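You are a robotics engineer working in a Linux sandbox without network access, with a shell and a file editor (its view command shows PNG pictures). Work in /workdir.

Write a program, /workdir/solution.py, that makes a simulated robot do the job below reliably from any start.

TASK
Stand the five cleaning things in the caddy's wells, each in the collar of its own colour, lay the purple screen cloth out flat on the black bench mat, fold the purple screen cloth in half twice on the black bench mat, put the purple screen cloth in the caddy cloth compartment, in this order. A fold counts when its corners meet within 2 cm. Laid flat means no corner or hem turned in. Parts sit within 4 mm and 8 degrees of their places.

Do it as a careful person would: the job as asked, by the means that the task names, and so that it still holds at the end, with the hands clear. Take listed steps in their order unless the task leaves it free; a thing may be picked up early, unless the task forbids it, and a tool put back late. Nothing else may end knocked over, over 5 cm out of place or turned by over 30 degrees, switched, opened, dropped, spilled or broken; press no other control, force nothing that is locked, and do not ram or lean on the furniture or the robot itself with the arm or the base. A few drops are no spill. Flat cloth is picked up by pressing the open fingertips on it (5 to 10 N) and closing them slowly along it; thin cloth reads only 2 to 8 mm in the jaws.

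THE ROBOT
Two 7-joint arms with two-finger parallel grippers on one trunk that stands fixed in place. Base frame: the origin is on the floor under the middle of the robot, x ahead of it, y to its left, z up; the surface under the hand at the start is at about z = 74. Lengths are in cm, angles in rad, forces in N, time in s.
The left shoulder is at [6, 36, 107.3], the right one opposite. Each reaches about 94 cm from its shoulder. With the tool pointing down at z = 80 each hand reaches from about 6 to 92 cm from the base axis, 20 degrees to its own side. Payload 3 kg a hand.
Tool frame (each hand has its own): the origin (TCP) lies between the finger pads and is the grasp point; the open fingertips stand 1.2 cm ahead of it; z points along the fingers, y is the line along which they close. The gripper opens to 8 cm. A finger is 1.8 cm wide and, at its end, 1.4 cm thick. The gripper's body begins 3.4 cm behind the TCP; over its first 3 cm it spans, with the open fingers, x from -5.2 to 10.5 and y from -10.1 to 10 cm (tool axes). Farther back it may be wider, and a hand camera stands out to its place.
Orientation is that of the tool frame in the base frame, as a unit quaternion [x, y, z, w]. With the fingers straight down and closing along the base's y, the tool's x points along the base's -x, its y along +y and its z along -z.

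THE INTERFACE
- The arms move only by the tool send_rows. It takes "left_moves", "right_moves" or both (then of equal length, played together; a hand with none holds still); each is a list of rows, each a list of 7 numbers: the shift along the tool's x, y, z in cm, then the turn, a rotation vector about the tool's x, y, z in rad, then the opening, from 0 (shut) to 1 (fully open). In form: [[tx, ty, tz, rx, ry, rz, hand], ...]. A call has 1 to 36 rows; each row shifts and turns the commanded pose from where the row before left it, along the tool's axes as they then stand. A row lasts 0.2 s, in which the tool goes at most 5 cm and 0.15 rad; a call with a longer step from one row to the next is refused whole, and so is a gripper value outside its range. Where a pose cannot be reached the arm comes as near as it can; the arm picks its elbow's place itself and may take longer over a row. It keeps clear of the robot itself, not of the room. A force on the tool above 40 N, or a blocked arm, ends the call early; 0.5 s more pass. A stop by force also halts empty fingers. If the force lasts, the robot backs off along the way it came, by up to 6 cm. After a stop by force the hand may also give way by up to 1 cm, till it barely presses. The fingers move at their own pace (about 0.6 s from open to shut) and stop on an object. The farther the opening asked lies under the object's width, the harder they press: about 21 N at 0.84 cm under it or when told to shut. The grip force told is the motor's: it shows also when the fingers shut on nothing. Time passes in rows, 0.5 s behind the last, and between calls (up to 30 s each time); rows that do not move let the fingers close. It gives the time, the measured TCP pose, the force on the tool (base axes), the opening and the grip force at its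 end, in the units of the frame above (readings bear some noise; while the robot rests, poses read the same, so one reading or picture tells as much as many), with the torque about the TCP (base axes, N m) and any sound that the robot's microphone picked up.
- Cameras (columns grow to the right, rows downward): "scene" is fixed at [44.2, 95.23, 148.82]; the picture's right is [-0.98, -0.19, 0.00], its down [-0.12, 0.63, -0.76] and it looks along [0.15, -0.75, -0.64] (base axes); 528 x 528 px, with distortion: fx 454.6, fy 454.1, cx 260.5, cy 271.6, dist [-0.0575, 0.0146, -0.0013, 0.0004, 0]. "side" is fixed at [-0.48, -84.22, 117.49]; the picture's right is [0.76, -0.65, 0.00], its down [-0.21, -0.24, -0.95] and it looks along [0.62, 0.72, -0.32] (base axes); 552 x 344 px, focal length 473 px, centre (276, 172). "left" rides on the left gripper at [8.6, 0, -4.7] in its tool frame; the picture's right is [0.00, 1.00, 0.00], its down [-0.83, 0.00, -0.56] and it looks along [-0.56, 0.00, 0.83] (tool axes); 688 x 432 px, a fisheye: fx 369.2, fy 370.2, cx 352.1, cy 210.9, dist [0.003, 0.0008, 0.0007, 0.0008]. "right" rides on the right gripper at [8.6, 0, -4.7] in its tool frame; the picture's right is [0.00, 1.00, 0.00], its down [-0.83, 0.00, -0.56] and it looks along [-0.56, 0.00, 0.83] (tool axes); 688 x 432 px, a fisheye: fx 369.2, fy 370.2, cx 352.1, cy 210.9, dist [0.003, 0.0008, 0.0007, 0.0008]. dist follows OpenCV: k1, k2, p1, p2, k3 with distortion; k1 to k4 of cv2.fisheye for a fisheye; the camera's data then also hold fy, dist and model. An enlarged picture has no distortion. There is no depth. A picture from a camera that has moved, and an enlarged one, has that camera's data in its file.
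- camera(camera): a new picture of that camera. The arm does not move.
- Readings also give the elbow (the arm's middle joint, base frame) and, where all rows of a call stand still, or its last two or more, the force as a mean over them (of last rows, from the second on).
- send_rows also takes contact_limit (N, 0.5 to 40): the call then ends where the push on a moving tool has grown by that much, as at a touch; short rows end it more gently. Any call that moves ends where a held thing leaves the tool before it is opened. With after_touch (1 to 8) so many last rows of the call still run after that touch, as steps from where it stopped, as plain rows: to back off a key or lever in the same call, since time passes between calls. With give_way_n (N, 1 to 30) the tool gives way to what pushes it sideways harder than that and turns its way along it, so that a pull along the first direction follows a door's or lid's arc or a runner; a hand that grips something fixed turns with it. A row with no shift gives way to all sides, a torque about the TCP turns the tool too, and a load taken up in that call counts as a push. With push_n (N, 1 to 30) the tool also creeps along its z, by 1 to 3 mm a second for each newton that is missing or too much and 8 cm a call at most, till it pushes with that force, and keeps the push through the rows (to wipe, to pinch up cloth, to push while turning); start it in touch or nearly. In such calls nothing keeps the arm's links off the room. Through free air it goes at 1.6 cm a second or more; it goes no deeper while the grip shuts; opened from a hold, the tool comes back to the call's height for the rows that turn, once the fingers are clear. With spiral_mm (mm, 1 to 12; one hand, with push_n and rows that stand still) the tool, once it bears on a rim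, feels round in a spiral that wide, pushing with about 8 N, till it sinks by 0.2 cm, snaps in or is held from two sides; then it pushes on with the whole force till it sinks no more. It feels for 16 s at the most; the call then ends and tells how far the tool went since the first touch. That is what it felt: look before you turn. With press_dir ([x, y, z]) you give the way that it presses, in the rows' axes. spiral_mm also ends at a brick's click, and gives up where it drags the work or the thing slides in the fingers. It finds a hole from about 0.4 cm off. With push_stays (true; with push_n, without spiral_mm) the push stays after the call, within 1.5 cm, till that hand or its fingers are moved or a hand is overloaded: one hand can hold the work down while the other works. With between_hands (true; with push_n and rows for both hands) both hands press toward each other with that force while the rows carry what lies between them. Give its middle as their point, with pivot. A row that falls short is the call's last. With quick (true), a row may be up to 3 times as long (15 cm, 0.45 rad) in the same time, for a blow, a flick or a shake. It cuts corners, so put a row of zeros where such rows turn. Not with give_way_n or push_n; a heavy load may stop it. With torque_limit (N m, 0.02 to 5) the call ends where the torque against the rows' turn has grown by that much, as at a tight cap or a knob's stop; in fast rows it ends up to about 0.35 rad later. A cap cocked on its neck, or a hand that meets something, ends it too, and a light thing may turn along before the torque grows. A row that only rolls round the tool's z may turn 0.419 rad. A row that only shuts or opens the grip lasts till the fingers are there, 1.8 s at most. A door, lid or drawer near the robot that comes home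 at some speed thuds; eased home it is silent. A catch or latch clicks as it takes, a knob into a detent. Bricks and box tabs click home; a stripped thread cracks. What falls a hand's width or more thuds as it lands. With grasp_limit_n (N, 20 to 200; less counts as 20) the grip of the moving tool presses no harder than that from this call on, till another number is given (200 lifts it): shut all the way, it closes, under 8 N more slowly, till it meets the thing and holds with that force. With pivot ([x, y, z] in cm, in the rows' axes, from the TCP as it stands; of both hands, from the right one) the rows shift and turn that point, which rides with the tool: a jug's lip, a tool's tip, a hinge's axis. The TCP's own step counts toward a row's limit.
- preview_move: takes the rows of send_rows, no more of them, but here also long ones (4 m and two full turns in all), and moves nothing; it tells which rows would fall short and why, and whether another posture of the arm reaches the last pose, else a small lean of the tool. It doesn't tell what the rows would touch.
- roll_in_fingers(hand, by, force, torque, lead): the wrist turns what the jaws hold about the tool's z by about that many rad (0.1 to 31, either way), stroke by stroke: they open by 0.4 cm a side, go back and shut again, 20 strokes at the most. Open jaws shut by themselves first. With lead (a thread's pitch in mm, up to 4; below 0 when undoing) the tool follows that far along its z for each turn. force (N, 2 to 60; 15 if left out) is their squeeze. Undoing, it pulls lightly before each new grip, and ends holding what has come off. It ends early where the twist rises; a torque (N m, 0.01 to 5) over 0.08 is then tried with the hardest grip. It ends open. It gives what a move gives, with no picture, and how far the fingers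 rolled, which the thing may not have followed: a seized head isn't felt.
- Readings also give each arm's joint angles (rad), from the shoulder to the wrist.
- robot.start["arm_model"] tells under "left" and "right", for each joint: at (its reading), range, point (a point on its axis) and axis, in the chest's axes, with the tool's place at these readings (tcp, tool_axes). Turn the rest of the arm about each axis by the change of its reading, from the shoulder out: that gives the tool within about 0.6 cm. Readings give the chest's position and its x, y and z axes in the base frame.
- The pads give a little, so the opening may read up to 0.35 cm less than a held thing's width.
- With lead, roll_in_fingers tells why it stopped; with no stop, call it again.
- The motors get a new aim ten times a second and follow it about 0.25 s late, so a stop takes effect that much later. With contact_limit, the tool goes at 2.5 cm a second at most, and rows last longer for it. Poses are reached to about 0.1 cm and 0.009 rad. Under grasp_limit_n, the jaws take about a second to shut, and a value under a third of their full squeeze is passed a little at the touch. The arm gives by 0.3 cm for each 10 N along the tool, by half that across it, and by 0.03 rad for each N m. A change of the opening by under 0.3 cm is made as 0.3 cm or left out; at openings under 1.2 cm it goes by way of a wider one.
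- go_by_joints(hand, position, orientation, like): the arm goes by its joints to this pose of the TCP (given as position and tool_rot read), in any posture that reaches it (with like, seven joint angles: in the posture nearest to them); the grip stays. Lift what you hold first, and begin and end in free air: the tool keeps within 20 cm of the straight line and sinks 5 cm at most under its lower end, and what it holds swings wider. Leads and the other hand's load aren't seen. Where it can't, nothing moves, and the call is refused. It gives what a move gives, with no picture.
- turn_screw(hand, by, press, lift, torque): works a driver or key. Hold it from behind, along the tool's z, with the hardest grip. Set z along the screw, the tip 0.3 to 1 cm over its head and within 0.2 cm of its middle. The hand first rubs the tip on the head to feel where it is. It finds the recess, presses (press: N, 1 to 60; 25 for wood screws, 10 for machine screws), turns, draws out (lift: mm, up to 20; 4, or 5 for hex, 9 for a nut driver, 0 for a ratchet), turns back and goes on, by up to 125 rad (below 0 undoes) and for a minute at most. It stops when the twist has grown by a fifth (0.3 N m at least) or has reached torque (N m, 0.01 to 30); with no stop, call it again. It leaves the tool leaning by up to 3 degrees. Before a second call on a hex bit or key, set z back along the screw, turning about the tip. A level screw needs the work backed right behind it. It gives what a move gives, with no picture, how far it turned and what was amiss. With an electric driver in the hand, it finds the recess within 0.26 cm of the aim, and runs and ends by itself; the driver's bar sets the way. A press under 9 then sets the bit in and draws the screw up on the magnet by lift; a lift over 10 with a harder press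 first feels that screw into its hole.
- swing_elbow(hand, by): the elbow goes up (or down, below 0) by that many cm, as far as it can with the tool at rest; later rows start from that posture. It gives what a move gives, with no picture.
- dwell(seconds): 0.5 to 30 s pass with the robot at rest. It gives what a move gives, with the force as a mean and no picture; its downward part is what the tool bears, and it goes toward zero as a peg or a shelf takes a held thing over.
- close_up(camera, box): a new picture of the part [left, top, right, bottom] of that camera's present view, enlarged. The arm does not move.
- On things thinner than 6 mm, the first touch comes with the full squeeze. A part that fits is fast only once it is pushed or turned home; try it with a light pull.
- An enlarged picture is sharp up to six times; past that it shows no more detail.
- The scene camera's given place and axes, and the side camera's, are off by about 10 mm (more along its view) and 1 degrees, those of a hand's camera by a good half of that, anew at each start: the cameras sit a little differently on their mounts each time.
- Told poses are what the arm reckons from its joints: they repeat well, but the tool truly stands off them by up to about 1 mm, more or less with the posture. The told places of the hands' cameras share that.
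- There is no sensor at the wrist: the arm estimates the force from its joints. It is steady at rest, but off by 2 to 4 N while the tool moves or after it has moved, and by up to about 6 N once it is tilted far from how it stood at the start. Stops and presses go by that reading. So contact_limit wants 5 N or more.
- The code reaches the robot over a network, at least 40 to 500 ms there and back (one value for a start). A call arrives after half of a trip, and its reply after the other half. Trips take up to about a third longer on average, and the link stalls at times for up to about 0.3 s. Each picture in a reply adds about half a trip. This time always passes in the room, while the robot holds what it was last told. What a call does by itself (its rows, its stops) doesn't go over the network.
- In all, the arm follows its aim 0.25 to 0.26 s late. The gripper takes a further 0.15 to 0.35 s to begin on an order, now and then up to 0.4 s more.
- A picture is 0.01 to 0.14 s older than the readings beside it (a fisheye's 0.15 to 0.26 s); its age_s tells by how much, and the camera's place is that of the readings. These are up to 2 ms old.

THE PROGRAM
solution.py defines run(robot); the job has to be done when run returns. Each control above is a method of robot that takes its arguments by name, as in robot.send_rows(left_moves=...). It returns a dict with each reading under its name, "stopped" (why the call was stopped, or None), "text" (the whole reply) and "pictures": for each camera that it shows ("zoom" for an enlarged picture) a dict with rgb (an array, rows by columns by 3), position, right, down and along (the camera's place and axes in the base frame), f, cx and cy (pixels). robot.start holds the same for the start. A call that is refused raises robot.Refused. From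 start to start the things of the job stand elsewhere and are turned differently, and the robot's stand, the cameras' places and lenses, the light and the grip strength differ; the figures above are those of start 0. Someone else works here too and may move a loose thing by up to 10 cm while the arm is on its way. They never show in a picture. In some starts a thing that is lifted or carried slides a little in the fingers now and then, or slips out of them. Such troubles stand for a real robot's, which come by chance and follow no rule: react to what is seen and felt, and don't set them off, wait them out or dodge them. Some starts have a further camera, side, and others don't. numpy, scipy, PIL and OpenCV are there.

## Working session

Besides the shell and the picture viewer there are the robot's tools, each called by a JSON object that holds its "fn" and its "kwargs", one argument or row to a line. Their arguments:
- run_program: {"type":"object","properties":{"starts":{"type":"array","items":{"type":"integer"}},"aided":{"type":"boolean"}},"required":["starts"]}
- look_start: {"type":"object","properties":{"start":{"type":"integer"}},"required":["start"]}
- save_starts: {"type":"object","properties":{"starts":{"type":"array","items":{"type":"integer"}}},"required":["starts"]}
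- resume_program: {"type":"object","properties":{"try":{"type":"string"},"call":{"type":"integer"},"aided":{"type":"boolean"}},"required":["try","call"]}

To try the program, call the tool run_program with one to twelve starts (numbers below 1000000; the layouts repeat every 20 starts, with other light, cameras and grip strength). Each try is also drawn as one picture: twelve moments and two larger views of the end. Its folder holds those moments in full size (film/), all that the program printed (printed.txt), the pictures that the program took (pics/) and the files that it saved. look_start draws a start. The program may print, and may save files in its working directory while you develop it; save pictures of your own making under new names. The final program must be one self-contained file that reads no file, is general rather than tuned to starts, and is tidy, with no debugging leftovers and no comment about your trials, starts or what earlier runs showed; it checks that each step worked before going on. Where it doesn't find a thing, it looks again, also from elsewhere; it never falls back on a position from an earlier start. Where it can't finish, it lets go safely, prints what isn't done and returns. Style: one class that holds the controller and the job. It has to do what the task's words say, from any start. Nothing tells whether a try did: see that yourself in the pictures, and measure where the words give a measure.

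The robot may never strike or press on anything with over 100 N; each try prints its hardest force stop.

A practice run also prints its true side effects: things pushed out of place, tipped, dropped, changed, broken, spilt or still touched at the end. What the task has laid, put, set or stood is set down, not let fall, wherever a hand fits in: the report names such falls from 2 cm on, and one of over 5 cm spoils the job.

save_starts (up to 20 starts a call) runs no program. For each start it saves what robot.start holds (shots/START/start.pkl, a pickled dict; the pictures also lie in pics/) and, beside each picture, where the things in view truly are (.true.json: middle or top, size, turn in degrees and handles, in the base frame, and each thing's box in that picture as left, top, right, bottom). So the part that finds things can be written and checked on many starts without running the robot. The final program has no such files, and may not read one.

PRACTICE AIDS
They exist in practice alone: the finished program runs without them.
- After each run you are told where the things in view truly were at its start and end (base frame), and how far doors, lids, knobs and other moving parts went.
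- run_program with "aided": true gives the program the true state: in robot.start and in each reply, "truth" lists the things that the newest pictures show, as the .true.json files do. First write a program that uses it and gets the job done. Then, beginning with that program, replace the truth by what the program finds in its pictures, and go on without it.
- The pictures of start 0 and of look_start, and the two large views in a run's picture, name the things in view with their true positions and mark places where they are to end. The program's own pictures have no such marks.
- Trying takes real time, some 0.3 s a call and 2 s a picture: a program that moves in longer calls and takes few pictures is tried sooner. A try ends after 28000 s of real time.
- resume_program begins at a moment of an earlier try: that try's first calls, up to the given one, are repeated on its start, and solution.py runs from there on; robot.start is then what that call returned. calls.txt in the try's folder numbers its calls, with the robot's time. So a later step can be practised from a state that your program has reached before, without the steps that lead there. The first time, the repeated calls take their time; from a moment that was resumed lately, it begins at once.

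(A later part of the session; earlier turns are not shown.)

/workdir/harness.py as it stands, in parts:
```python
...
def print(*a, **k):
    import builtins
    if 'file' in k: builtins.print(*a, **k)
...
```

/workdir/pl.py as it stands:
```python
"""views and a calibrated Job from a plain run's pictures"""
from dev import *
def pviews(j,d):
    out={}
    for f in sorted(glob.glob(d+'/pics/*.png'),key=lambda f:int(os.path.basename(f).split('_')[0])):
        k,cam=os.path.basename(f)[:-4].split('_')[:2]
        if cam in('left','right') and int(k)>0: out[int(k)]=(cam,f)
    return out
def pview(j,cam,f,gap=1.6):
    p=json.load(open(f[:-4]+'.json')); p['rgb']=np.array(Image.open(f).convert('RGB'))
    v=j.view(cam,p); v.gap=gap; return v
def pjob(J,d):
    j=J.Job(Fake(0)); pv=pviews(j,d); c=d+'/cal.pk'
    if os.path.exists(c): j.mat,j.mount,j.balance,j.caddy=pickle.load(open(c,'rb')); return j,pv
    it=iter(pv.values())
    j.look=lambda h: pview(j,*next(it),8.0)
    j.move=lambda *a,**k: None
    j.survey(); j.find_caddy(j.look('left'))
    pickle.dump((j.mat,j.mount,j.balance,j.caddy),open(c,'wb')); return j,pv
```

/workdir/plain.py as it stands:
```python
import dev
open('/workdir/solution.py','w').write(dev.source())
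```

```bash
cd /workdir && grep -E "BOX|CURL|DONE|TROUBLE|STOW|pinch" runs/069_start427/log.txt | tail -16 | cut -c1-220; python3 - <<'E'
import ast,sys
t=ast.parse(open('/workdir/solution.py').read()); src=open('/workdir/solution.py').read()
import re
names=[n.name for c in t.body if isinstance(c,ast.ClassDef) for n in c.body if isinstance(n,ast.FunctionDef)]
print([n for n in names if len(re.findall(r'\b'+n+r'\b',src))<2], len(names)==len(set(names)))
E
```

```text
[109 t286] BOX 2 at [55.3, -1.9] size [16.4, 32.0] fill 0.96 gaps [0.4, 0.4, 0.2, 0.3] | open 0.5 top 74.7 d [0.1, 0.4, 31.3, 31.4, 31.6, 31.7] z 74.2
[127 t323] pinch ok l 0.18 23.9 r 0.32 23.9
[139 t359] BOX 3 at [55.8, -1.5] size [16.4, 16.3] fill 0.96 gaps [0.3, 0.2, 1.1, 0.5] | open 0.27 top 76.0 d [0.1, 0.4, 0.5, 1.0, 1.4, 1.4] z 74.4
[144 t370] CURL 0.26 z [74.1, 74.2, 74.3, 74.4] dz 0.3 spread 1.4 [47.42, 8.44, 89.04] [-65.0, 20.0, 0.0]
[148 t378] BOX 3 at [55.8, -1.7] size [16.6, 16.2] fill 0.95 gaps [0.3, 0.4, 1.0, 0.2] | open 0.27 top 76.0 d [0.1, 0.4, 0.5, 1.0, 1.4, 1.4] z 74.4
[154 t394] pinch ok l 0.22 24.3
[158 t411] STOW done
[160 t413] BOX 3 at [62.5, 43.7] size [16.4, 16.5] fill 0.94 gaps [1.2, 0.1, 0.4, 0.4] | open 0.26 top 77.6 d [0.2, 0.2, 0.5, 1.0, 1.1, 1.2] z 74.9
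[162 t417] CURL 0.24 z [74.6, 74.7, 74.8, 74.9] dz 0.3 spread 1.24 [53.81, 53.75, 88.9] [-65.0, 20.0, -0.0]
[162 t417] DONE
[164 t421] BOX 3 at [62.5, 43.7] size [16.5, 16.4] fill 0.95 gaps [1.3, 0.2, 0.5, 0.3] | open 0.26 top 77.6 d [0.2, 0.2, 0.5, 1.0, 1.1, 1.2] z 74.9
[174 t448] BOX 3 at [62.6, 43.5] size [16.8, 16.4] fill 0.93 gaps [1.4, 0.4, 0.3, 0.1] | open 0.26 top 77.6 d [0.1, 0.9, 1.0, 1.0, 1.2, 1.6] z 75.4
[176 t452] CURL 1.67 z [74.6, 74.7, 74.8, 75.4] dz 0.8 spread 1.64 [53.99, 53.6, 89.02] [-65.0, 20.0, 0.0]
[178 t457] BOX 3 at [62.6, 43.5] size [16.8, 16.4] fill 0.93 gaps [1.4, 0.4, 0.4, 0.1] | open 0.26 top 77.6 d [0.1, 0.9, 1.0, 1.0, 1.2, 1.6] z 75.4
[188 t488] BOX 3 at [62.7, 43.4] size [16.9, 16.4] fill 0.93 gaps [1.5, 0.3, 0.3, 0.1] | open 0.26 top 77.6 d [0.2, 1.0, 1.2, 1.7, 1.7, 2.3] z 76.0
[190 t493] CURL 1.93 z [74.6, 74.7, 74.8, 76.0] dz 1.4 spread 2.28 [54.41, 53.61, 88.95] [-65.0, 20.0, -0.0]
['__init__'] True
```

```bash
cd /workdir && rm -rf src_v4 && cp -r src src_v4 && python3 plain.py && cp solution.py good_v4.py && grep -c "Dev\|pickle" solution.py
```

```text
0
```

{"fn": "run_program", "kwargs": {
  "starts": [1061,1063,1064,1065,1067,1070,1071,1073,1074,1076,1078,1079]
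}}

```text
start 1061: the program ran to its end; ended at 1022 s after 471 calls; force stops 0; side effects: none; picture: runs/072_start1061/film.png
truly, at the start (base frame, cm): blue screen spray middle [52.9, -37.1, 79.5], turned 47.0 degrees; red screen brush middle [52.3, 38.4, 78.5], turned -95.0 degrees; green polish jar middle [54.9, 53.0, 76.9], turned -134.0 degrees; yellow swab tube middle [50.2, -42.6, 78.0], turned 51.0 degrees; orange dust blower middle [78.0, -52.9, 79.2], turned 18.0 degrees; purple screen cloth middle [65.9, -50.5, 76.0], its own corners [[61.2, -40.0, 76.0], [65.8, -48.4, 74.1], [73.6, -52.0, 74.1], [67.4, -43.0, 74.5]], 21% lying open; black bench mat top [71.5, -4.0, 74.0], turned -90.0 degrees; caddy cloth compartment top [67.6, 38.5, 74.5], turned 90.0 degrees; screen care caddy middle [70.2, 38.5, 75.5], turned -90.0 degrees
truly, at the end (base frame, cm): blue screen spray middle [80.1, 45.9, 80.0], turned 47.0 degrees; red screen brush middle [80.1, 42.1, 79.0], turned -95.0 degrees; green polish jar middle [80.1, 38.3, 77.4], turned -134.0 degrees; yellow swab tube middle [80.2, 34.2, 78.5], turned 7.0 degrees; orange dust blower middle [80.3, 30.7, 79.7], turned 18.0 degrees; purple screen cloth middle [67.8, 38.2, 74.8], its own corners [[75.2, 30.4, 74.7], [75.0, 30.4, 74.6], [74.8, 30.9, 74.6], [75.0, 30.8, 75.0]], 26% lying open; black bench mat top [71.5, -4.0, 74.0], turned -90.0 degrees; caddy cloth compartment top [67.6, 38.5, 74.5], turned 90.0 degrees; grey replacement remote middle [58.7, 60.5, 74.9], turned 2.0 degrees; screen care caddy middle [70.2, 38.5, 75.5], turned -90.0 degrees
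truly, parts that move: brown carton right bottom flap turns from 90 (shut) to 0 (open) degrees: -0 at the start, -0 to -0 on the way, -0 at the end; brown carton right wall turns from 90 (shut) to 0 (open) degrees: 2 at the start, 2 to 2 on the way, 2 at the end; brown carton back bottom flap turns from 90 (shut) to 0 (open) degrees: 0 at the start, 0 to 0 on the way, 0 at the end; brown carton back wall turns from 90 (shut) to 0 (open) degrees: 178 at the start, 178 to 178 on the way, 178 at the end; brown carton back top flap turns from 90 (shut) to 0 (open) degrees: 0 at the start, 0 to 0 on the way, 0 at the end; brown carton right top flap turns from 90 (shut) to 0 (open) degrees: -0 at the start, -0 to -0 on the way, -0 at the end
Trying again, as the cloth's corner was not where it had been seen.
Trying again, as a hand did not reach the cloth.

start 1063: the program ran to its end; ended at 781 s after 318 calls; force stops 0; side effects: none; picture: runs/072_start1063/film.png
truly, at the start (base frame, cm): blue screen spray middle [52.3, -22.3, 79.5], turned 48.0 degrees; red screen brush middle [54.4, 56.0, 78.5], turned -82.0 degrees; green polish jar middle [53.0, 45.2, 76.9], turned -123.0 degrees; yellow swab tube middle [55.7, -29.6, 78.0], turned 136.0 degrees; orange dust blower middle [80.6, -28.7, 79.2], turned 29.0 degrees; purple screen cloth middle [70.9, -33.5, 75.9], its own corners [[67.1, -23.6, 76.6], [70.9, -31.4, 74.1], [77.2, -35.2, 74.1], [69.5, -25.7, 77.5]], 21% lying open; black bench mat top [71.4, 11.0, 74.0], turned -90.0 degrees; caddy cloth compartment top [67.6, 53.5, 74.5], turned 90.0 degrees
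truly, at the end (base frame, cm): blue screen spray middle [80.1, 61.0, 80.0], turned 48.0 degrees; red screen brush middle [80.2, 57.2, 79.0], turned -81.0 degrees; green polish jar middle [80.1, 53.3, 77.4], turned -153.0 degrees; yellow swab tube middle [80.1, 49.2, 78.5], turned 46.0 degrees; orange dust blower middle [80.2, 45.7, 79.7], turned 29.0 degrees; purple screen cloth middle [67.4, 53.9, 74.8], its own corners [[74.9, 46.3, 74.9], [73.7, 46.4, 74.6], [74.5, 46.2, 74.7], [74.7, 46.3, 74.8]], 27% lying open; black bench mat top [71.4, 11.0, 74.0], turned -90.0 degrees; caddy cloth compartment top [67.6, 53.5, 74.5], turned 90.0 degrees; green signal board middle [63.2, -64.0, 76.3], turned 0.0 degrees; screen care caddy middle [70.2, 53.5, 75.5], turned -90.0 degrees
truly, parts that move: brown carton right bottom flap turns from 90 (shut) to 0 (open) degrees: -0 at the start, -0 to -0 on the way, -0 at the end; brown carton right wall turns from 90 (shut) to 0 (open) degrees: 2 at the start, 2 to 2 on the way, 2 at the end; brown carton back bottom flap turns from 90 (shut) to 0 (open) degrees: 0 at the start, 0 to 0 on the way, 0 at the end; brown carton back wall turns from 90 (shut) to 0 (open) degrees: 178 at the start, 178 to 178 on the way, 178 at the end

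start 1064: the program ran to its end; ended at 668 s after 305 calls; force stops 0; side effects: none; picture: runs/072_start1064/film.png
truly, at the start (base frame, cm): blue screen spray middle [47.3, -37.8, 79.5], turned 33.0 degrees; red screen brush middle [49.3, 45.7, 78.5], turned -85.0 degrees; green polish jar middle [47.3, 37.3, 76.9], turned -100.0 degrees; yellow swab tube middle [45.0, -48.3, 78.0], turned 116.0 degrees; orange dust blower middle [91.5, -34.7, 79.2], turned 56.0 degrees; purple screen cloth middle [66.7, -43.5, 76.2], its own corners [[62.6, -32.7, 76.5], [68.1, -41.2, 74.1], [72.1, -45.5, 74.2], [63.6, -35.9, 78.2]], 18% lying open; black bench mat top [66.4, 1.0, 74.0], turned -90.0 degrees; caddy cloth compartment top [62.6, 43.5, 74.5], turned 90.0 degrees; screen care caddy middle [65.2, 43.5, 75.5], turned -90.0 degrees; caddy leaflet middle [89.6, 53.2, 87.3], turned -90.0 degrees
truly, at the end (base frame, cm): blue screen spray middle [75.1, 50.9, 80.0], turned 28.0 degrees; red screen brush middle [75.2, 47.1, 79.0], turned -85.0 degrees; green polish jar middle [75.1, 43.3, 77.4], turned -146.0 degrees; yellow swab tube middle [75.2, 39.3, 78.5], turned 87.0 degrees; orange dust blower middle [75.2, 35.8, 79.7], turned 56.0 degrees; purple screen cloth middle [62.8, 43.2, 74.8], its own corners [[70.4, 35.6, 74.7], [69.7, 35.8, 74.6], [70.7, 36.1, 74.8], [70.3, 35.8, 74.8]], 27% lying open; black bench mat top [66.4, 1.0, 74.0], turned -90.0 degrees; caddy cloth compartment top [62.6, 43.5, 74.5], turned 90.0 degrees; screen care caddy middle [65.2, 43.5, 75.5], turned -90.0 degrees; grey replacement remote middle [53.7, 65.5, 74.9], turned 2.0 degrees
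truly, parts that move: brown carton right bottom flap turns from 90 (shut) to 0 (open) degrees: -0 at the start, -0 to -0 on the way, -0 at the end; brown carton right wall turns from 90 (shut) to 0 (open) degrees: 2 at the start, 2 to 2 on the way, 2 at the end; brown carton right top flap turns from 90 (shut) to 0 (open) degrees: -0 at the start, -0 to -0 on the way, -0 at the end

start 1065: the program ran to its end; ended at 646 s after 315 calls; force stops 0; side effects: none; picture: runs/072_start1065/film.png
truly, at the start (base frame, cm): blue screen spray middle [42.6, -49.8, 79.5], turned 140.0 degrees; red screen brush middle [40.3, 33.4, 78.5], turned -108.0 degrees; green polish jar middle [41.0, 24.0, 76.9], turned 14.0 degrees; yellow swab tube middle [48.1, -45.1, 78.0], turned -30.0 degrees; orange dust blower middle [79.8, -52.2, 79.2], turned -153.0 degrees; purple screen cloth middle [58.5, -49.2, 75.9], its own corners [[55.4, -37.4, 77.5], [58.3, -46.9, 74.1], [64.1, -52.7, 74.2], [60.7, -40.8, 75.2]], 23% lying open; black bench mat top [61.5, -9.0, 74.0], turned -90.0 degrees; caddy cloth compartment top [57.6, 33.5, 74.5], turned 90.0 degrees; screen care caddy middle [60.2, 33.5, 75.5], turned -90.0 degrees
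truly, at the end (base frame, cm): blue screen spray middle [70.1, 40.9, 80.0], turned 140.0 degrees; red screen brush middle [70.1, 37.2, 79.0], turned -108.0 degrees; green polish jar middle [70.1, 33.3, 77.4], turned -47.0 degrees; yellow swab tube middle [70.1, 29.2, 78.5], turned 60.0 degrees; orange dust blower middle [70.1, 25.7, 79.7], turned -152.0 degrees; purple screen cloth middle [57.6, 33.4, 74.8], its own corners [[64.9, 25.7, 75.1], [63.8, 25.9, 74.6], [64.6, 25.5, 74.8], [64.9, 25.7, 74.9]], 26% lying open; black bench mat top [61.5, -9.0, 74.0], turned -90.0 degrees; caddy cloth compartment top [57.6, 33.5, 74.5], turned 90.0 degrees; grey replacement remote middle [48.7, 55.5, 74.9], turned 2.0 degrees; screen care caddy middle [60.2, 33.5, 75.5], turned -90.0 degrees; red tape gun middle [56.0, 66.1, 76.9], turned 0.0 degrees
truly, parts that move: brown carton right bottom flap turns from 90 (shut) to 0 (open) degrees: -0 at the start, -0 to -0 on the way, -0 at the end; brown carton right wall turns from 90 (shut) to 0 (open) degrees: 2 at the start, 2 to 2 on the way, 2 at the end; brown carton right top flap turns from 90 (shut) to 0 (open) degrees: -0 at the start, -0 to -0 on the way, -0 at the end

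start 1067: the program ran to its end; ended at 663 s after 326 calls; force stops 0; side effects: none; picture: runs/072_start1067/film.png
truly, at the start (base frame, cm): blue screen spray middle [49.1, -35.5, 79.5], turned 11.0 degrees; red screen brush middle [47.2, 45.0, 78.5], turned -73.0 degrees; green polish jar middle [45.9, 50.3, 76.9], turned 178.0 degrees; yellow swab tube middle [73.3, -47.1, 78.0], turned -119.0 degrees; orange dust blower middle [85.0, -34.5, 79.2], turned -141.0 degrees; purple screen cloth middle [60.2, -44.7, 76.0], its own corners [[55.2, -34.9, 76.9], [61.2, -42.7, 74.1], [67.1, -46.8, 74.1], [60.3, -38.4, 76.3]], 19% lying open; black bench mat top [66.4, 1.0, 74.0], turned -90.0 degrees; caddy cloth compartment top [62.6, 43.5, 74.5], turned 90.0 degrees; screen care caddy middle [65.2, 43.5, 75.5], turned -90.0 degrees
truly, at the end (base frame, cm): blue screen spray middle [75.0, 50.9, 80.0], turned 11.0 degrees; red screen brush middle [75.1, 47.1, 79.0], turned -73.0 degrees; green polish jar middle [75.1, 43.3, 77.4], turned -121.0 degrees; yellow swab tube middle [75.1, 39.2, 78.5], turned -119.0 degrees; orange dust blower middle [75.2, 35.7, 79.7], turned -140.0 degrees; purple screen cloth middle [62.2, 43.9, 74.8], its own corners [[69.4, 36.2, 75.1], [68.4, 36.4, 74.6], [69.4, 36.1, 74.8], [69.3, 36.2, 74.9]], 26% lying open; black bench mat top [66.4, 1.0, 74.0], turned -90.0 degrees; caddy cloth compartment top [62.5, 43.5, 74.5], turned 90.0 degrees; screen care caddy middle [65.1, 43.5, 75.5], turned -90.0 degrees; grey replacement remote middle [53.7, 65.5, 74.9], turned 2.0 degrees
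truly, parts that move: brown carton right bottom flap turns from 90 (shut) to 0 (open) degrees: -0 at the start, -0 to -0 on the way, -0 at the end; brown carton right wall turns from 90 (shut) to 0 (open) degrees: 2 at the start, 2 to 2 on the way, 2 at the end; brown carton right top flap turns from 90 (shut) to 0 (open) degrees: -0 at the start, -0 to -0 on the way, -0 at the end; brown carton back bottom flap turns from 90 (shut) to 0 (open) degrees: 0 at the start, 0 to 0 on the way, 0 at the end

start 1070: the program ran to its end; ended at 1046 s after 492 calls; force stops 0; side effects: none; picture: runs/072_start1070/film.png
truly, at the start (base frame, cm): blue screen spray middle [56.6, -24.3, 79.5], turned -117.0 degrees; red screen brush middle [52.1, 57.4, 78.5], turned -97.0 degrees; green polish jar middle [49.5, 46.8, 76.9], turned 10.0 degrees; yellow swab tube middle [58.4, -37.7, 78.0], turned 145.0 degrees; orange dust blower middle [80.7, -26.3, 79.2], turned -57.0 degrees; purple screen cloth middle [68.5, -34.3, 75.7], its own corners [[63.3, -23.7, 75.9], [67.3, -31.1, 74.1], [77.1, -40.3, 74.1], [71.5, -26.5, 74.2]], 25% lying open; black bench mat top [71.4, 11.0, 74.0], turned -90.0 degrees; caddy cloth compartment top [67.6, 53.5, 74.5], turned 90.0 degrees
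truly, at the end (base frame, cm): blue screen spray middle [80.1, 60.9, 80.0], turned -116.0 degrees; red screen brush middle [80.1, 57.1, 79.0], turned -98.0 degrees; green polish jar middle [80.1, 53.3, 77.4], turned -20.0 degrees; yellow swab tube middle [80.2, 49.2, 78.5], turned 145.0 degrees; orange dust blower middle [80.2, 45.7, 79.7], turned -57.0 degrees; purple screen cloth middle [67.9, 53.1, 74.9], its own corners [[75.0, 45.0, 75.0], [74.9, 45.3, 74.7], [74.8, 46.1, 74.6], [74.9, 45.9, 75.1]], 26% lying open; black bench mat top [71.4, 11.0, 74.0], turned -90.0 degrees; caddy cloth compartment top [67.6, 53.5, 74.5], turned 90.0 degrees; green signal board middle [63.2, -64.0, 76.3], turned 0.0 degrees; screen care caddy middle [70.2, 53.5, 75.5], turned -90.0 degrees
truly, parts that move: brown carton right bottom flap turns from 90 (shut) to 0 (open) degrees: -0 at the start, -0 to -0 on the way, -0 at the end; brown carton right wall turns from 90 (shut) to 0 (open) degrees: 2 at the start, 2 to 2 on the way, 2 at the end
Trying again, as a hand did not reach the cloth.
Trying again, as the lower layer could not be bared.

start 1071: the program ran to its end; ended at 1590 s after 689 calls; force stops 0; side effects: none; picture: runs/072_start1071/film.png
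truly, at the start (base frame, cm): blue screen spray middle [51.3, -39.4, 79.5], turned 42.0 degrees; red screen brush middle [46.5, 35.5, 78.5], turned -110.0 degrees; green polish jar middle [47.9, 49.7, 76.9], turned 70.0 degrees; yellow swab tube middle [50.8, -32.0, 78.0], turned 141.0 degrees; orange dust blower middle [84.8, -34.6, 79.2], turned 163.0 degrees; purple screen cloth middle [61.3, -40.0, 75.9], its own corners [[54.5, -30.9, 75.9], [61.8, -39.1, 74.1], [66.6, -44.5, 74.1], [64.1, -29.7, 74.1]], 24% lying open; black bench mat top [66.4, 1.0, 74.0], turned -90.0 degrees; caddy cloth compartment top [62.6, 43.5, 74.5], turned 90.0 degrees; screen care caddy middle [65.2, 43.5, 75.5], turned -90.0 degrees
truly, at the end (base frame, cm): blue screen spray middle [75.1, 50.9, 80.0], turned 42.0 degrees; red screen brush middle [75.2, 47.1, 79.0], turned -113.0 degrees; green polish jar middle [75.1, 43.3, 77.4], turned 68.0 degrees; yellow swab tube middle [75.1, 39.3, 78.5], turned -159.0 degrees; orange dust blower middle [75.2, 35.7, 79.7], turned 164.0 degrees; purple screen cloth middle [62.3, 43.2, 74.9], its own corners [[69.4, 35.0, 74.9], [69.6, 36.4, 74.5], [69.8, 36.4, 75.4], [69.5, 35.1, 75.3]], 27% lying open; black bench mat top [66.4, 1.0, 74.0], turned -90.0 degrees; caddy cloth compartment top [62.6, 43.5, 74.5], turned 90.0 degrees; screen care caddy middle [65.2, 43.5, 75.5], turned -90.0 degrees; grey replacement remote middle [53.7, 65.5, 74.9], turned 2.0 degrees
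truly, parts that move: brown carton right bottom flap turns from 90 (shut) to 0 (open) degrees: -0 at the start, -0 to -0 on the way, -0 at the end; brown carton right wall turns from 90 (shut) to 0 (open) degrees: 2 at the start, 2 to 2 on the way, 2 at the end; brown carton right top flap turns from 90 (shut) to 0 (open) degrees: -0 at the start, -0 to -0 on the way, -0 at the end
Trying again, as no neighbouring corner lay free.
Trying again, as a hand did not reach the cloth.
Trying again, as the opposite corner did not lie free.

start 1073: the program ran to its end; ended at 720 s after 352 calls; force stops 0; side effects: none; picture: runs/072_start1073/film.png
truly, at the start (base frame, cm): blue screen spray middle [52.1, -57.9, 79.5], turned 126.0 degrees; red screen brush middle [46.4, 24.9, 78.5], turned -70.0 degrees; green polish jar middle [45.4, 40.0, 76.9], turned -111.0 degrees; yellow swab tube middle [47.2, -51.8, 78.0], turned -130.0 degrees; orange dust blower middle [88.9, -42.6, 79.2], turned 137.0 degrees; purple screen cloth middle [68.0, -51.6, 75.6], its own corners [[60.5, -41.6, 76.2], [65.9, -48.8, 74.1], [73.8, -53.1, 74.1], [68.6, -43.6, 74.1]], 26% lying open; black bench mat top [66.5, -9.0, 74.0], turned -90.0 degrees; caddy cloth compartment top [62.6, 33.5, 74.5], turned 90.0 degrees; screen care caddy middle [65.2, 33.5, 75.5], turned -90.0 degrees
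truly, at the end (base frame, cm): blue screen spray middle [75.1, 40.9, 80.0], turned 126.0 degrees; red screen brush middle [75.1, 37.1, 79.0], turned -70.0 degrees; green polish jar middle [75.1, 33.3, 77.4], turned -111.0 degrees; yellow swab tube middle [75.1, 29.2, 78.5], turned -101.0 degrees; orange dust blower middle [75.2, 25.7, 79.7], turned 136.0 degrees; purple screen cloth middle [62.7, 33.9, 74.7], its own corners [[70.3, 26.2, 74.7], [69.9, 26.4, 74.6], [70.1, 26.7, 74.6], [69.9, 26.6, 75.8]], 27% lying open; black bench mat top [66.5, -9.0, 74.0], turned -90.0 degrees; caddy cloth compartment top [62.6, 33.5, 74.5], turned 90.0 degrees; grey replacement remote middle [53.7, 55.5, 74.9], turned 2.0 degrees; screen care caddy middle [65.2, 33.5, 75.5], turned -90.0 degrees; red tape gun middle [61.0, 66.1, 76.9], turned 0.0 degrees
truly, parts that move: brown carton right bottom flap turns from 90 (shut) to 0 (open) degrees: -0 at the start, -0 to -0 on the way, -0 at the end; brown carton right wall turns from 90 (shut) to 0 (open) degrees: 2 at the start, 2 to 2 on the way, 2 at the end; brown carton right top flap turns from 90 (shut) to 0 (open) degrees: -0 at the start, -0 to -0 on the way, -0 at the end; brown carton back bottom flap turns from 90 (shut) to 0 (open) degrees: 0 at the start, 0 to 0 on the way, 0 at the end

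start 1074: the program ran to its end; ended at 1368 s after 513 calls; force stops 0; side effects: none; picture: runs/072_start1074/film.png
truly, at the start (base frame, cm): blue screen spray middle [44.0, -36.5, 79.5], turned 14.0 degrees; red screen brush middle [44.8, 45.5, 78.5], turned -96.0 degrees; green polish jar middle [47.3, 34.6, 76.9], turned 151.0 degrees; yellow swab tube middle [51.1, -47.0, 78.0], turned -176.0 degrees; orange dust blower middle [93.2, -43.1, 79.2], turned 143.0 degrees; purple screen cloth middle [63.8, -41.0, 76.2], its own corners [[57.4, -31.9, 76.2], [63.8, -38.8, 74.1], [71.1, -40.7, 74.2], [61.8, -36.6, 76.4]], 18% lying open; black bench mat top [66.4, 1.0, 74.0], turned -90.0 degrees; caddy cloth compartment top [62.6, 43.5, 74.5], turned 90.0 degrees; screen care caddy middle [65.2, 43.5, 75.5], turned -90.0 degrees
truly, at the end (base frame, cm): blue screen spray middle [75.0, 50.9, 80.0], turned 12.0 degrees; red screen brush middle [75.1, 47.2, 79.0], turned -96.0 degrees; green polish jar middle [75.1, 43.3, 77.4], turned 167.0 degrees; yellow swab tube middle [75.1, 39.4, 78.5], turned 153.0 degrees; orange dust blower middle [75.2, 35.7, 79.7], turned 145.0 degrees; purple screen cloth middle [62.9, 43.9, 74.8], its own corners [[70.9, 37.0, 75.0], [70.4, 37.2, 74.7], [71.0, 37.1, 74.8], [70.8, 37.1, 74.9]], 25% lying open; black bench mat top [66.4, 1.0, 74.0], turned -90.0 degrees; caddy cloth compartment top [62.5, 43.5, 74.5], turned 90.0 degrees; screen care caddy middle [65.1, 43.5, 75.5], turned -90.0 degrees; grey replacement remote middle [53.7, 65.5, 74.9], turned 2.0 degrees
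truly, parts that move: brown carton right bottom flap turns from 90 (shut) to 0 (open) degrees: -0 at the start, -0 to -0 on the way, -0 at the end; brown carton right wall turns from 90 (shut) to 0 (open) degrees: 2 at the start, 2 to 2 on the way, 2 at the end; brown carton right top flap turns from 90 (shut) to 0 (open) degrees: -0 at the start, -0 to -0 on the way, -0 at the end; brown carton back bottom flap turns from 90 (shut) to 0 (open) degrees: 0 at the start, 0 to 0 on the way, 0 at the end; brown carton back wall turns from 90 (shut) to 0 (open) degrees: 178 at the start, 178 to 178 on the way, 178 at the end
Trying again, as the opposite corner did not lie free.
Trying again, as the cloth did not hang open.

start 1076: the program ran to its end; ended at 748 s after 371 calls; force stops 0; side effects: none; picture: runs/072_start1076/film.png
truly, at the start (base frame, cm): blue screen spray middle [49.0, -44.3, 79.5], turned 11.0 degrees; red screen brush middle [47.2, 42.0, 78.5], turned -93.0 degrees; green polish jar middle [47.5, 56.6, 76.9], turned 54.0 degrees; yellow swab tube middle [50.1, -31.9, 78.0], turned 110.0 degrees; orange dust blower middle [83.3, -42.2, 79.2], turned 60.0 degrees; purple screen cloth middle [61.5, -43.7, 75.9], its own corners [[55.4, -34.0, 76.0], [62.0, -41.3, 74.1], [70.2, -45.8, 74.1], [59.0, -36.4, 78.3]], 22% lying open; black bench mat top [66.4, 1.0, 74.0], turned -90.0 degrees; caddy cloth compartment top [62.6, 43.5, 74.5], turned 90.0 degrees; screen care caddy middle [65.2, 43.5, 75.5], turned -90.0 degrees
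truly, at the end (base frame, cm): blue screen spray middle [75.1, 50.8, 80.0], turned 13.0 degrees; red screen brush middle [75.1, 47.2, 79.0], turned -95.0 degrees; green polish jar middle [75.1, 43.2, 77.4], turned 55.0 degrees; yellow swab tube middle [75.1, 39.1, 78.5], turned 110.0 degrees; orange dust blower middle [75.3, 35.7, 79.7], turned 27.0 degrees; purple screen cloth middle [62.4, 44.0, 74.8], its own corners [[69.5, 36.3, 74.9], [69.2, 36.8, 74.6], [69.7, 36.2, 74.7], [69.5, 36.3, 74.8]], 26% lying open; black bench mat top [66.4, 1.0, 74.0], turned -90.0 degrees; caddy cloth compartment top [62.6, 43.5, 74.5], turned 90.0 degrees; screen care caddy middle [65.2, 43.5, 75.5], turned -90.0 degrees; grey replacement remote middle [53.7, 65.5, 74.9], turned 2.0 degrees
truly, parts that move: brown carton right bottom flap turns from 90 (shut) to 0 (open) degrees: -0 at the start, -0 to -0 on the way, -0 at the end; brown carton right wall turns from 90 (shut) to 0 (open) degrees: 2 at the start, 2 to 2 on the way, 2 at the end; brown carton back bottom flap turns from 90 (shut) to 0 (open) degrees: 0 at the start, 0 to 0 on the way, 0 at the end; brown carton back wall turns from 90 (shut) to 0 (open) degrees: 178 at the start, 178 to 178 on the way, 178 at the end; brown carton right top flap turns from 90 (shut) to 0 (open) degrees: -0 at the start, -0 to -0 on the way, -0 at the end

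start 1078: the program ran to its end; ended at 822 s after 346 calls; force stops 0; side effects: none; picture: runs/072_start1078/film.png
truly, at the start (base frame, cm): blue screen spray middle [47.9, -47.0, 79.5], turned 46.0 degrees; red screen brush middle [48.8, 37.8, 78.5], turned -72.0 degrees; green polish jar middle [46.8, 52.2, 76.9], turned 130.0 degrees; yellow swab tube middle [46.8, -39.4, 78.0], turned 26.0 degrees; orange dust blower middle [83.5, -38.0, 79.2], turned 66.0 degrees; purple screen cloth middle [64.1, -41.5, 76.1], its own corners [[61.7, -30.0, 76.5], [65.4, -39.0, 74.0], [72.5, -45.5, 74.1], [61.6, -35.9, 77.3]], 20% lying open; black bench mat top [66.4, 1.0, 74.0], turned -90.0 degrees; caddy cloth compartment top [62.6, 43.5, 74.5], turned 90.0 degrees; screen care caddy middle [65.2, 43.5, 75.5], turned -90.0 degrees
truly, at the end (base frame, cm): blue screen spray middle [75.2, 50.9, 80.0], turned 46.0 degrees; red screen brush middle [75.2, 47.2, 79.0], turned -71.0 degrees; green polish jar middle [75.1, 43.3, 77.4], turned 129.0 degrees; yellow swab tube middle [75.3, 39.2, 78.5], turned 84.0 degrees; orange dust blower middle [75.1, 35.7, 79.7], turned 66.0 degrees; purple screen cloth middle [62.6, 44.0, 74.7], its own corners [[70.1, 36.6, 74.8], [69.4, 36.3, 74.6], [69.7, 36.2, 74.7], [70.0, 36.5, 74.7]], 27% lying open; black bench mat top [66.4, 1.0, 74.0], turned -90.0 degrees; caddy cloth compartment top [62.6, 43.5, 74.5], turned 90.0 degrees; screen care caddy middle [65.2, 43.5, 75.5], turned -90.0 degrees; grey replacement remote middle [53.7, 65.5, 74.9], turned 2.0 degrees
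truly, parts that move: brown carton right bottom flap turns from 90 (shut) to 0 (open) degrees: -0 at the start, -0 to -0 on the way, -0 at the end; brown carton right wall turns from 90 (shut) to 0 (open) degrees: 2 at the start, 2 to 2 on the way, 2 at the end; brown carton back bottom flap turns from 90 (shut) to 0 (open) degrees: 0 at the start, 0 to 0 on the way, 0 at the end; brown carton right top flap turns from 90 (shut) to 0 (open) degrees: -0 at the start, -0 to -0 on the way, -0 at the end; brown carton back wall turns from 90 (shut) to 0 (open) degrees: 178 at the start, 178 to 178 on the way, 178 at the end

start 1079: the program ran to its end; ended at 693 s after 308 calls; force stops 0; side effects: none; picture: runs/072_start1079/film.png
truly, at the start (base frame, cm): blue screen spray middle [50.8, -35.7, 79.5], turned 96.0 degrees; red screen brush middle [52.4, 51.0, 78.5], turned -96.0 degrees; green polish jar middle [52.4, 39.7, 76.9], turned 94.0 degrees; yellow swab tube middle [55.8, -31.6, 78.0], turned -172.0 degrees; orange dust blower middle [79.1, -29.4, 79.2], turned 10.0 degrees; purple screen cloth middle [70.5, -37.7, 75.8], its own corners [[68.2, -26.2, 77.4], [70.5, -35.1, 74.1], [76.0, -45.3, 74.1], [75.6, -30.0, 74.5]], 24% lying open; black bench mat top [71.4, 6.0, 74.0], turned -90.0 degrees; caddy cloth compartment top [67.6, 48.5, 74.5], turned 90.0 degrees; screen care caddy middle [70.2, 48.5, 75.5], turned -90.0 degrees
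truly, at the end (base frame, cm): blue screen spray middle [80.1, 56.0, 80.0], turned 97.0 degrees; red screen brush middle [80.1, 52.2, 79.0], turned -96.0 degrees; green polish jar middle [80.1, 48.2, 77.4], turned 49.0 degrees; yellow swab tube middle [80.1, 44.2, 78.5], turned -83.0 degrees; orange dust blower middle [80.2, 40.8, 79.7], turned 10.0 degrees; purple screen cloth middle [67.6, 48.5, 74.8], its own corners [[75.3, 41.1, 74.8], [73.7, 41.0, 74.6], [74.7, 40.6, 74.8], [75.1, 41.0, 74.8]], 26% lying open; black bench mat top [71.4, 6.0, 74.0], turned -90.0 degrees; caddy cloth compartment top [67.6, 48.5, 74.5], turned 90.0 degrees; screen care caddy middle [70.2, 48.5, 75.5], turned -90.0 degrees; green signal board middle [63.2, -69.0, 76.3], turned 0.0 degrees; grey replacement remote middle [58.7, 70.5, 74.9], turned 2.0 degrees
truly, parts that move: brown carton right bottom flap turns from 90 (shut) to 0 (open) degrees: -0 at the start, -0 to -0 on the way, -0 at the end; brown carton right wall turns from 90 (shut) to 0 (open) degrees: 2 at the start, 2 to 2 on the way, 2 at the end; brown carton back bottom flap turns from 90 (shut) to 0 (open) degrees: 0 at the start, 0 to 0 on the way, 0 at the end
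```

```bash
cd /workdir && cmp solution.py good_v4.py && echo same && wc -l solution.py && python3 stages.py 72; ls v | head; python3 chain.py 72 1061,1070,1071,1074 | head -80
```

```text
same
1659 solution.py
1061 | 1: size [32.6 32.2] gaps [0.3 0.5 0.1 0.1] | 2: size [16.5 32.3] gaps [0.4 0.5 0.1 0.3] | 3: size [16.6 16.4] gaps [0.2 0.3 1.4 0.4]
1063 | 1: size [32.1 32. ] gaps [0.2 0.7 0.5 0.1] | 2: size [16.3 32.2] gaps [0.4 0.5 0.3 0.4] | 3: size [16.6 16.6] gaps [0.4 0.4 1.1 0.3]
1064 | 1: size [32.3 32.3] gaps [0.3 0.3 0.5 0.1] | 2: size [16.6 32.2] gaps [0.4 0.5 0.2 0.1] | 3: size [16.5 16.3] gaps [0.3 0.3 1.2 0.5]
1065 | 1: size [32.8 31.8] gaps [0.3 0.7 0.3 0.1] | 2: size [16.5 32.3] gaps [0.3 0.5 0.3 0.4] | 3: size [16.7 16.4] gaps [0.4 0.3 1.2 0.2]
1067 | 1: size [32.6 31.7] gaps [0.3 0.8 0.4 0.2] | 2: size [16.4 32. ] gaps [0.4 0.4 0.3 0.3] | 3: size [16.6 16.3] gaps [0.3 0.4 1.5 0.1]
1070 | 1: size [32.4 31.8] gaps [0.2 0.7 0.4 0.5] | 2: size [16.5 32.3] gaps [0.3 1.  0.2 0.4] | 3: size [16.5 16.4] gaps [0.3 0.3 1.7 0.4]
1071 | 1: size [32.8 32.1] gaps [0.4 0.5 0.3 0.2] | 2: size [16.6 32.4] gaps [0.3 0.5 0.3 0.3] | 3: size [16.6 16.4] gaps [0.4 0.5 1.1 0.9]
1073 | 1: size [32.4 32.3] gaps [0.3 0.5 0.2 0.7] | 2: size [16.2 32.6] gaps [0.2 0.3 0.  0.3] | 3: size [16.6 16.3] gaps [0.1 0.4 0.4 0.4]
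1074 | 1: size [32.6 31.9] gaps [0.1 0.5 0.5 0. ] | 2: size [16.6 32.2] gaps [0.4 0.4 0.4 0.1] | 3: size [16.5 16.3] gaps [0.3 0.5 1.  0.3]
1076 | 1: size [32.5 32.2] gaps [0.3 0.8 0.4 0.2] | 2: size [16.6 32.4] gaps [0.4 0.4 0.4 0.2] | 3: size [16.4 16.6] gaps [0.2 0.5 1.4 0.3]
1078 | 1: size [32.4 32. ] gaps [0.5 0.2 0.5 0.2] | 2: size [16.4 32. ] gaps [0.6 0.4 0.4 0.2] | 3: size [16.5 16.5] gaps [0.3 0.5 0.4 0.1]
1079 | 1: size [32.5 32.1] gaps [0.4 0.6 0.6 0.2] | 2: size [16.4 32.3] gaps [0.5 0.4 0.4 0.3] | 3: size [17.1 16.5] gaps [0.5 0.5 1.5 0.6]
a.png
b.png
c.png
1061 209:a199 | 417:a805 | 456:F1->1 | 473:F2->2 | 501:F3->3 | curl 0.02 | 510:F3->3 | 522:S3->4 | curl 0.10
1070 200:a241 | 404:F1->1 | 423:F2->2 | 435:F2->2 | 475:F1->1 | 480:F1->1 | 498:F2->2 | 524:F3->3 | curl 0.08 | 531:F3->3 | 544:S3->4 | curl 0.46
1071 195:a229 | 258:a516 | 299:a888 | 320:a881 | 340:a311 | 404:F1->0 size [32.8 32. ] fill 0.96 gaps [0.3 0.7 1.5 0.2] | 412:F1->0 size [32.8 32. ] fill 0.96 gaps [0.3 0.8 1.4 0.2] | 424:F1->0 size [32.9 32. ] fill 0.96 gaps [0.3 0.5 1.4 0.3] | 462:F1->0 size [32.6 32.3] fill 0.97 gaps [0.3 0.6 1.4 0.2] | 470:F1->0 size [32.6 32.2] fill 0.97 gaps [0.3 0.5 1.4 0.3] | 477:F1->0 size [32.6 32.2] fill 0.97 gaps [0.3 0.6 1.3 0.2] | 521:a971 | 563:F1->1 | 573:F1->1 | 590:F2->2 | 616:F3->0 size [16.7 16.4] fill 0.97 gaps [0.2 0.3 0.2 0.4] wav 0.16 ridge 0.05 corner 0.25 | 680:F1->1 | 696:F2->2 | 726:F3->3 | curl 0.37 | 735:F3->3 | 748:S3->4 | curl 0.64
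1074 226:a168 | 260:a312 | 336:a833 | 385:F1->1 | 403:F2->0 size [16.1 33.2] fill 0.96 gaps [1.4 0.4 0.1 0.5] | 435:a329 | 503:F1->1 | 520:F2->2 | 547:F3->3 | curl 0.04 | 556:F3->3 | 568:S3->4 | curl 0.36
```

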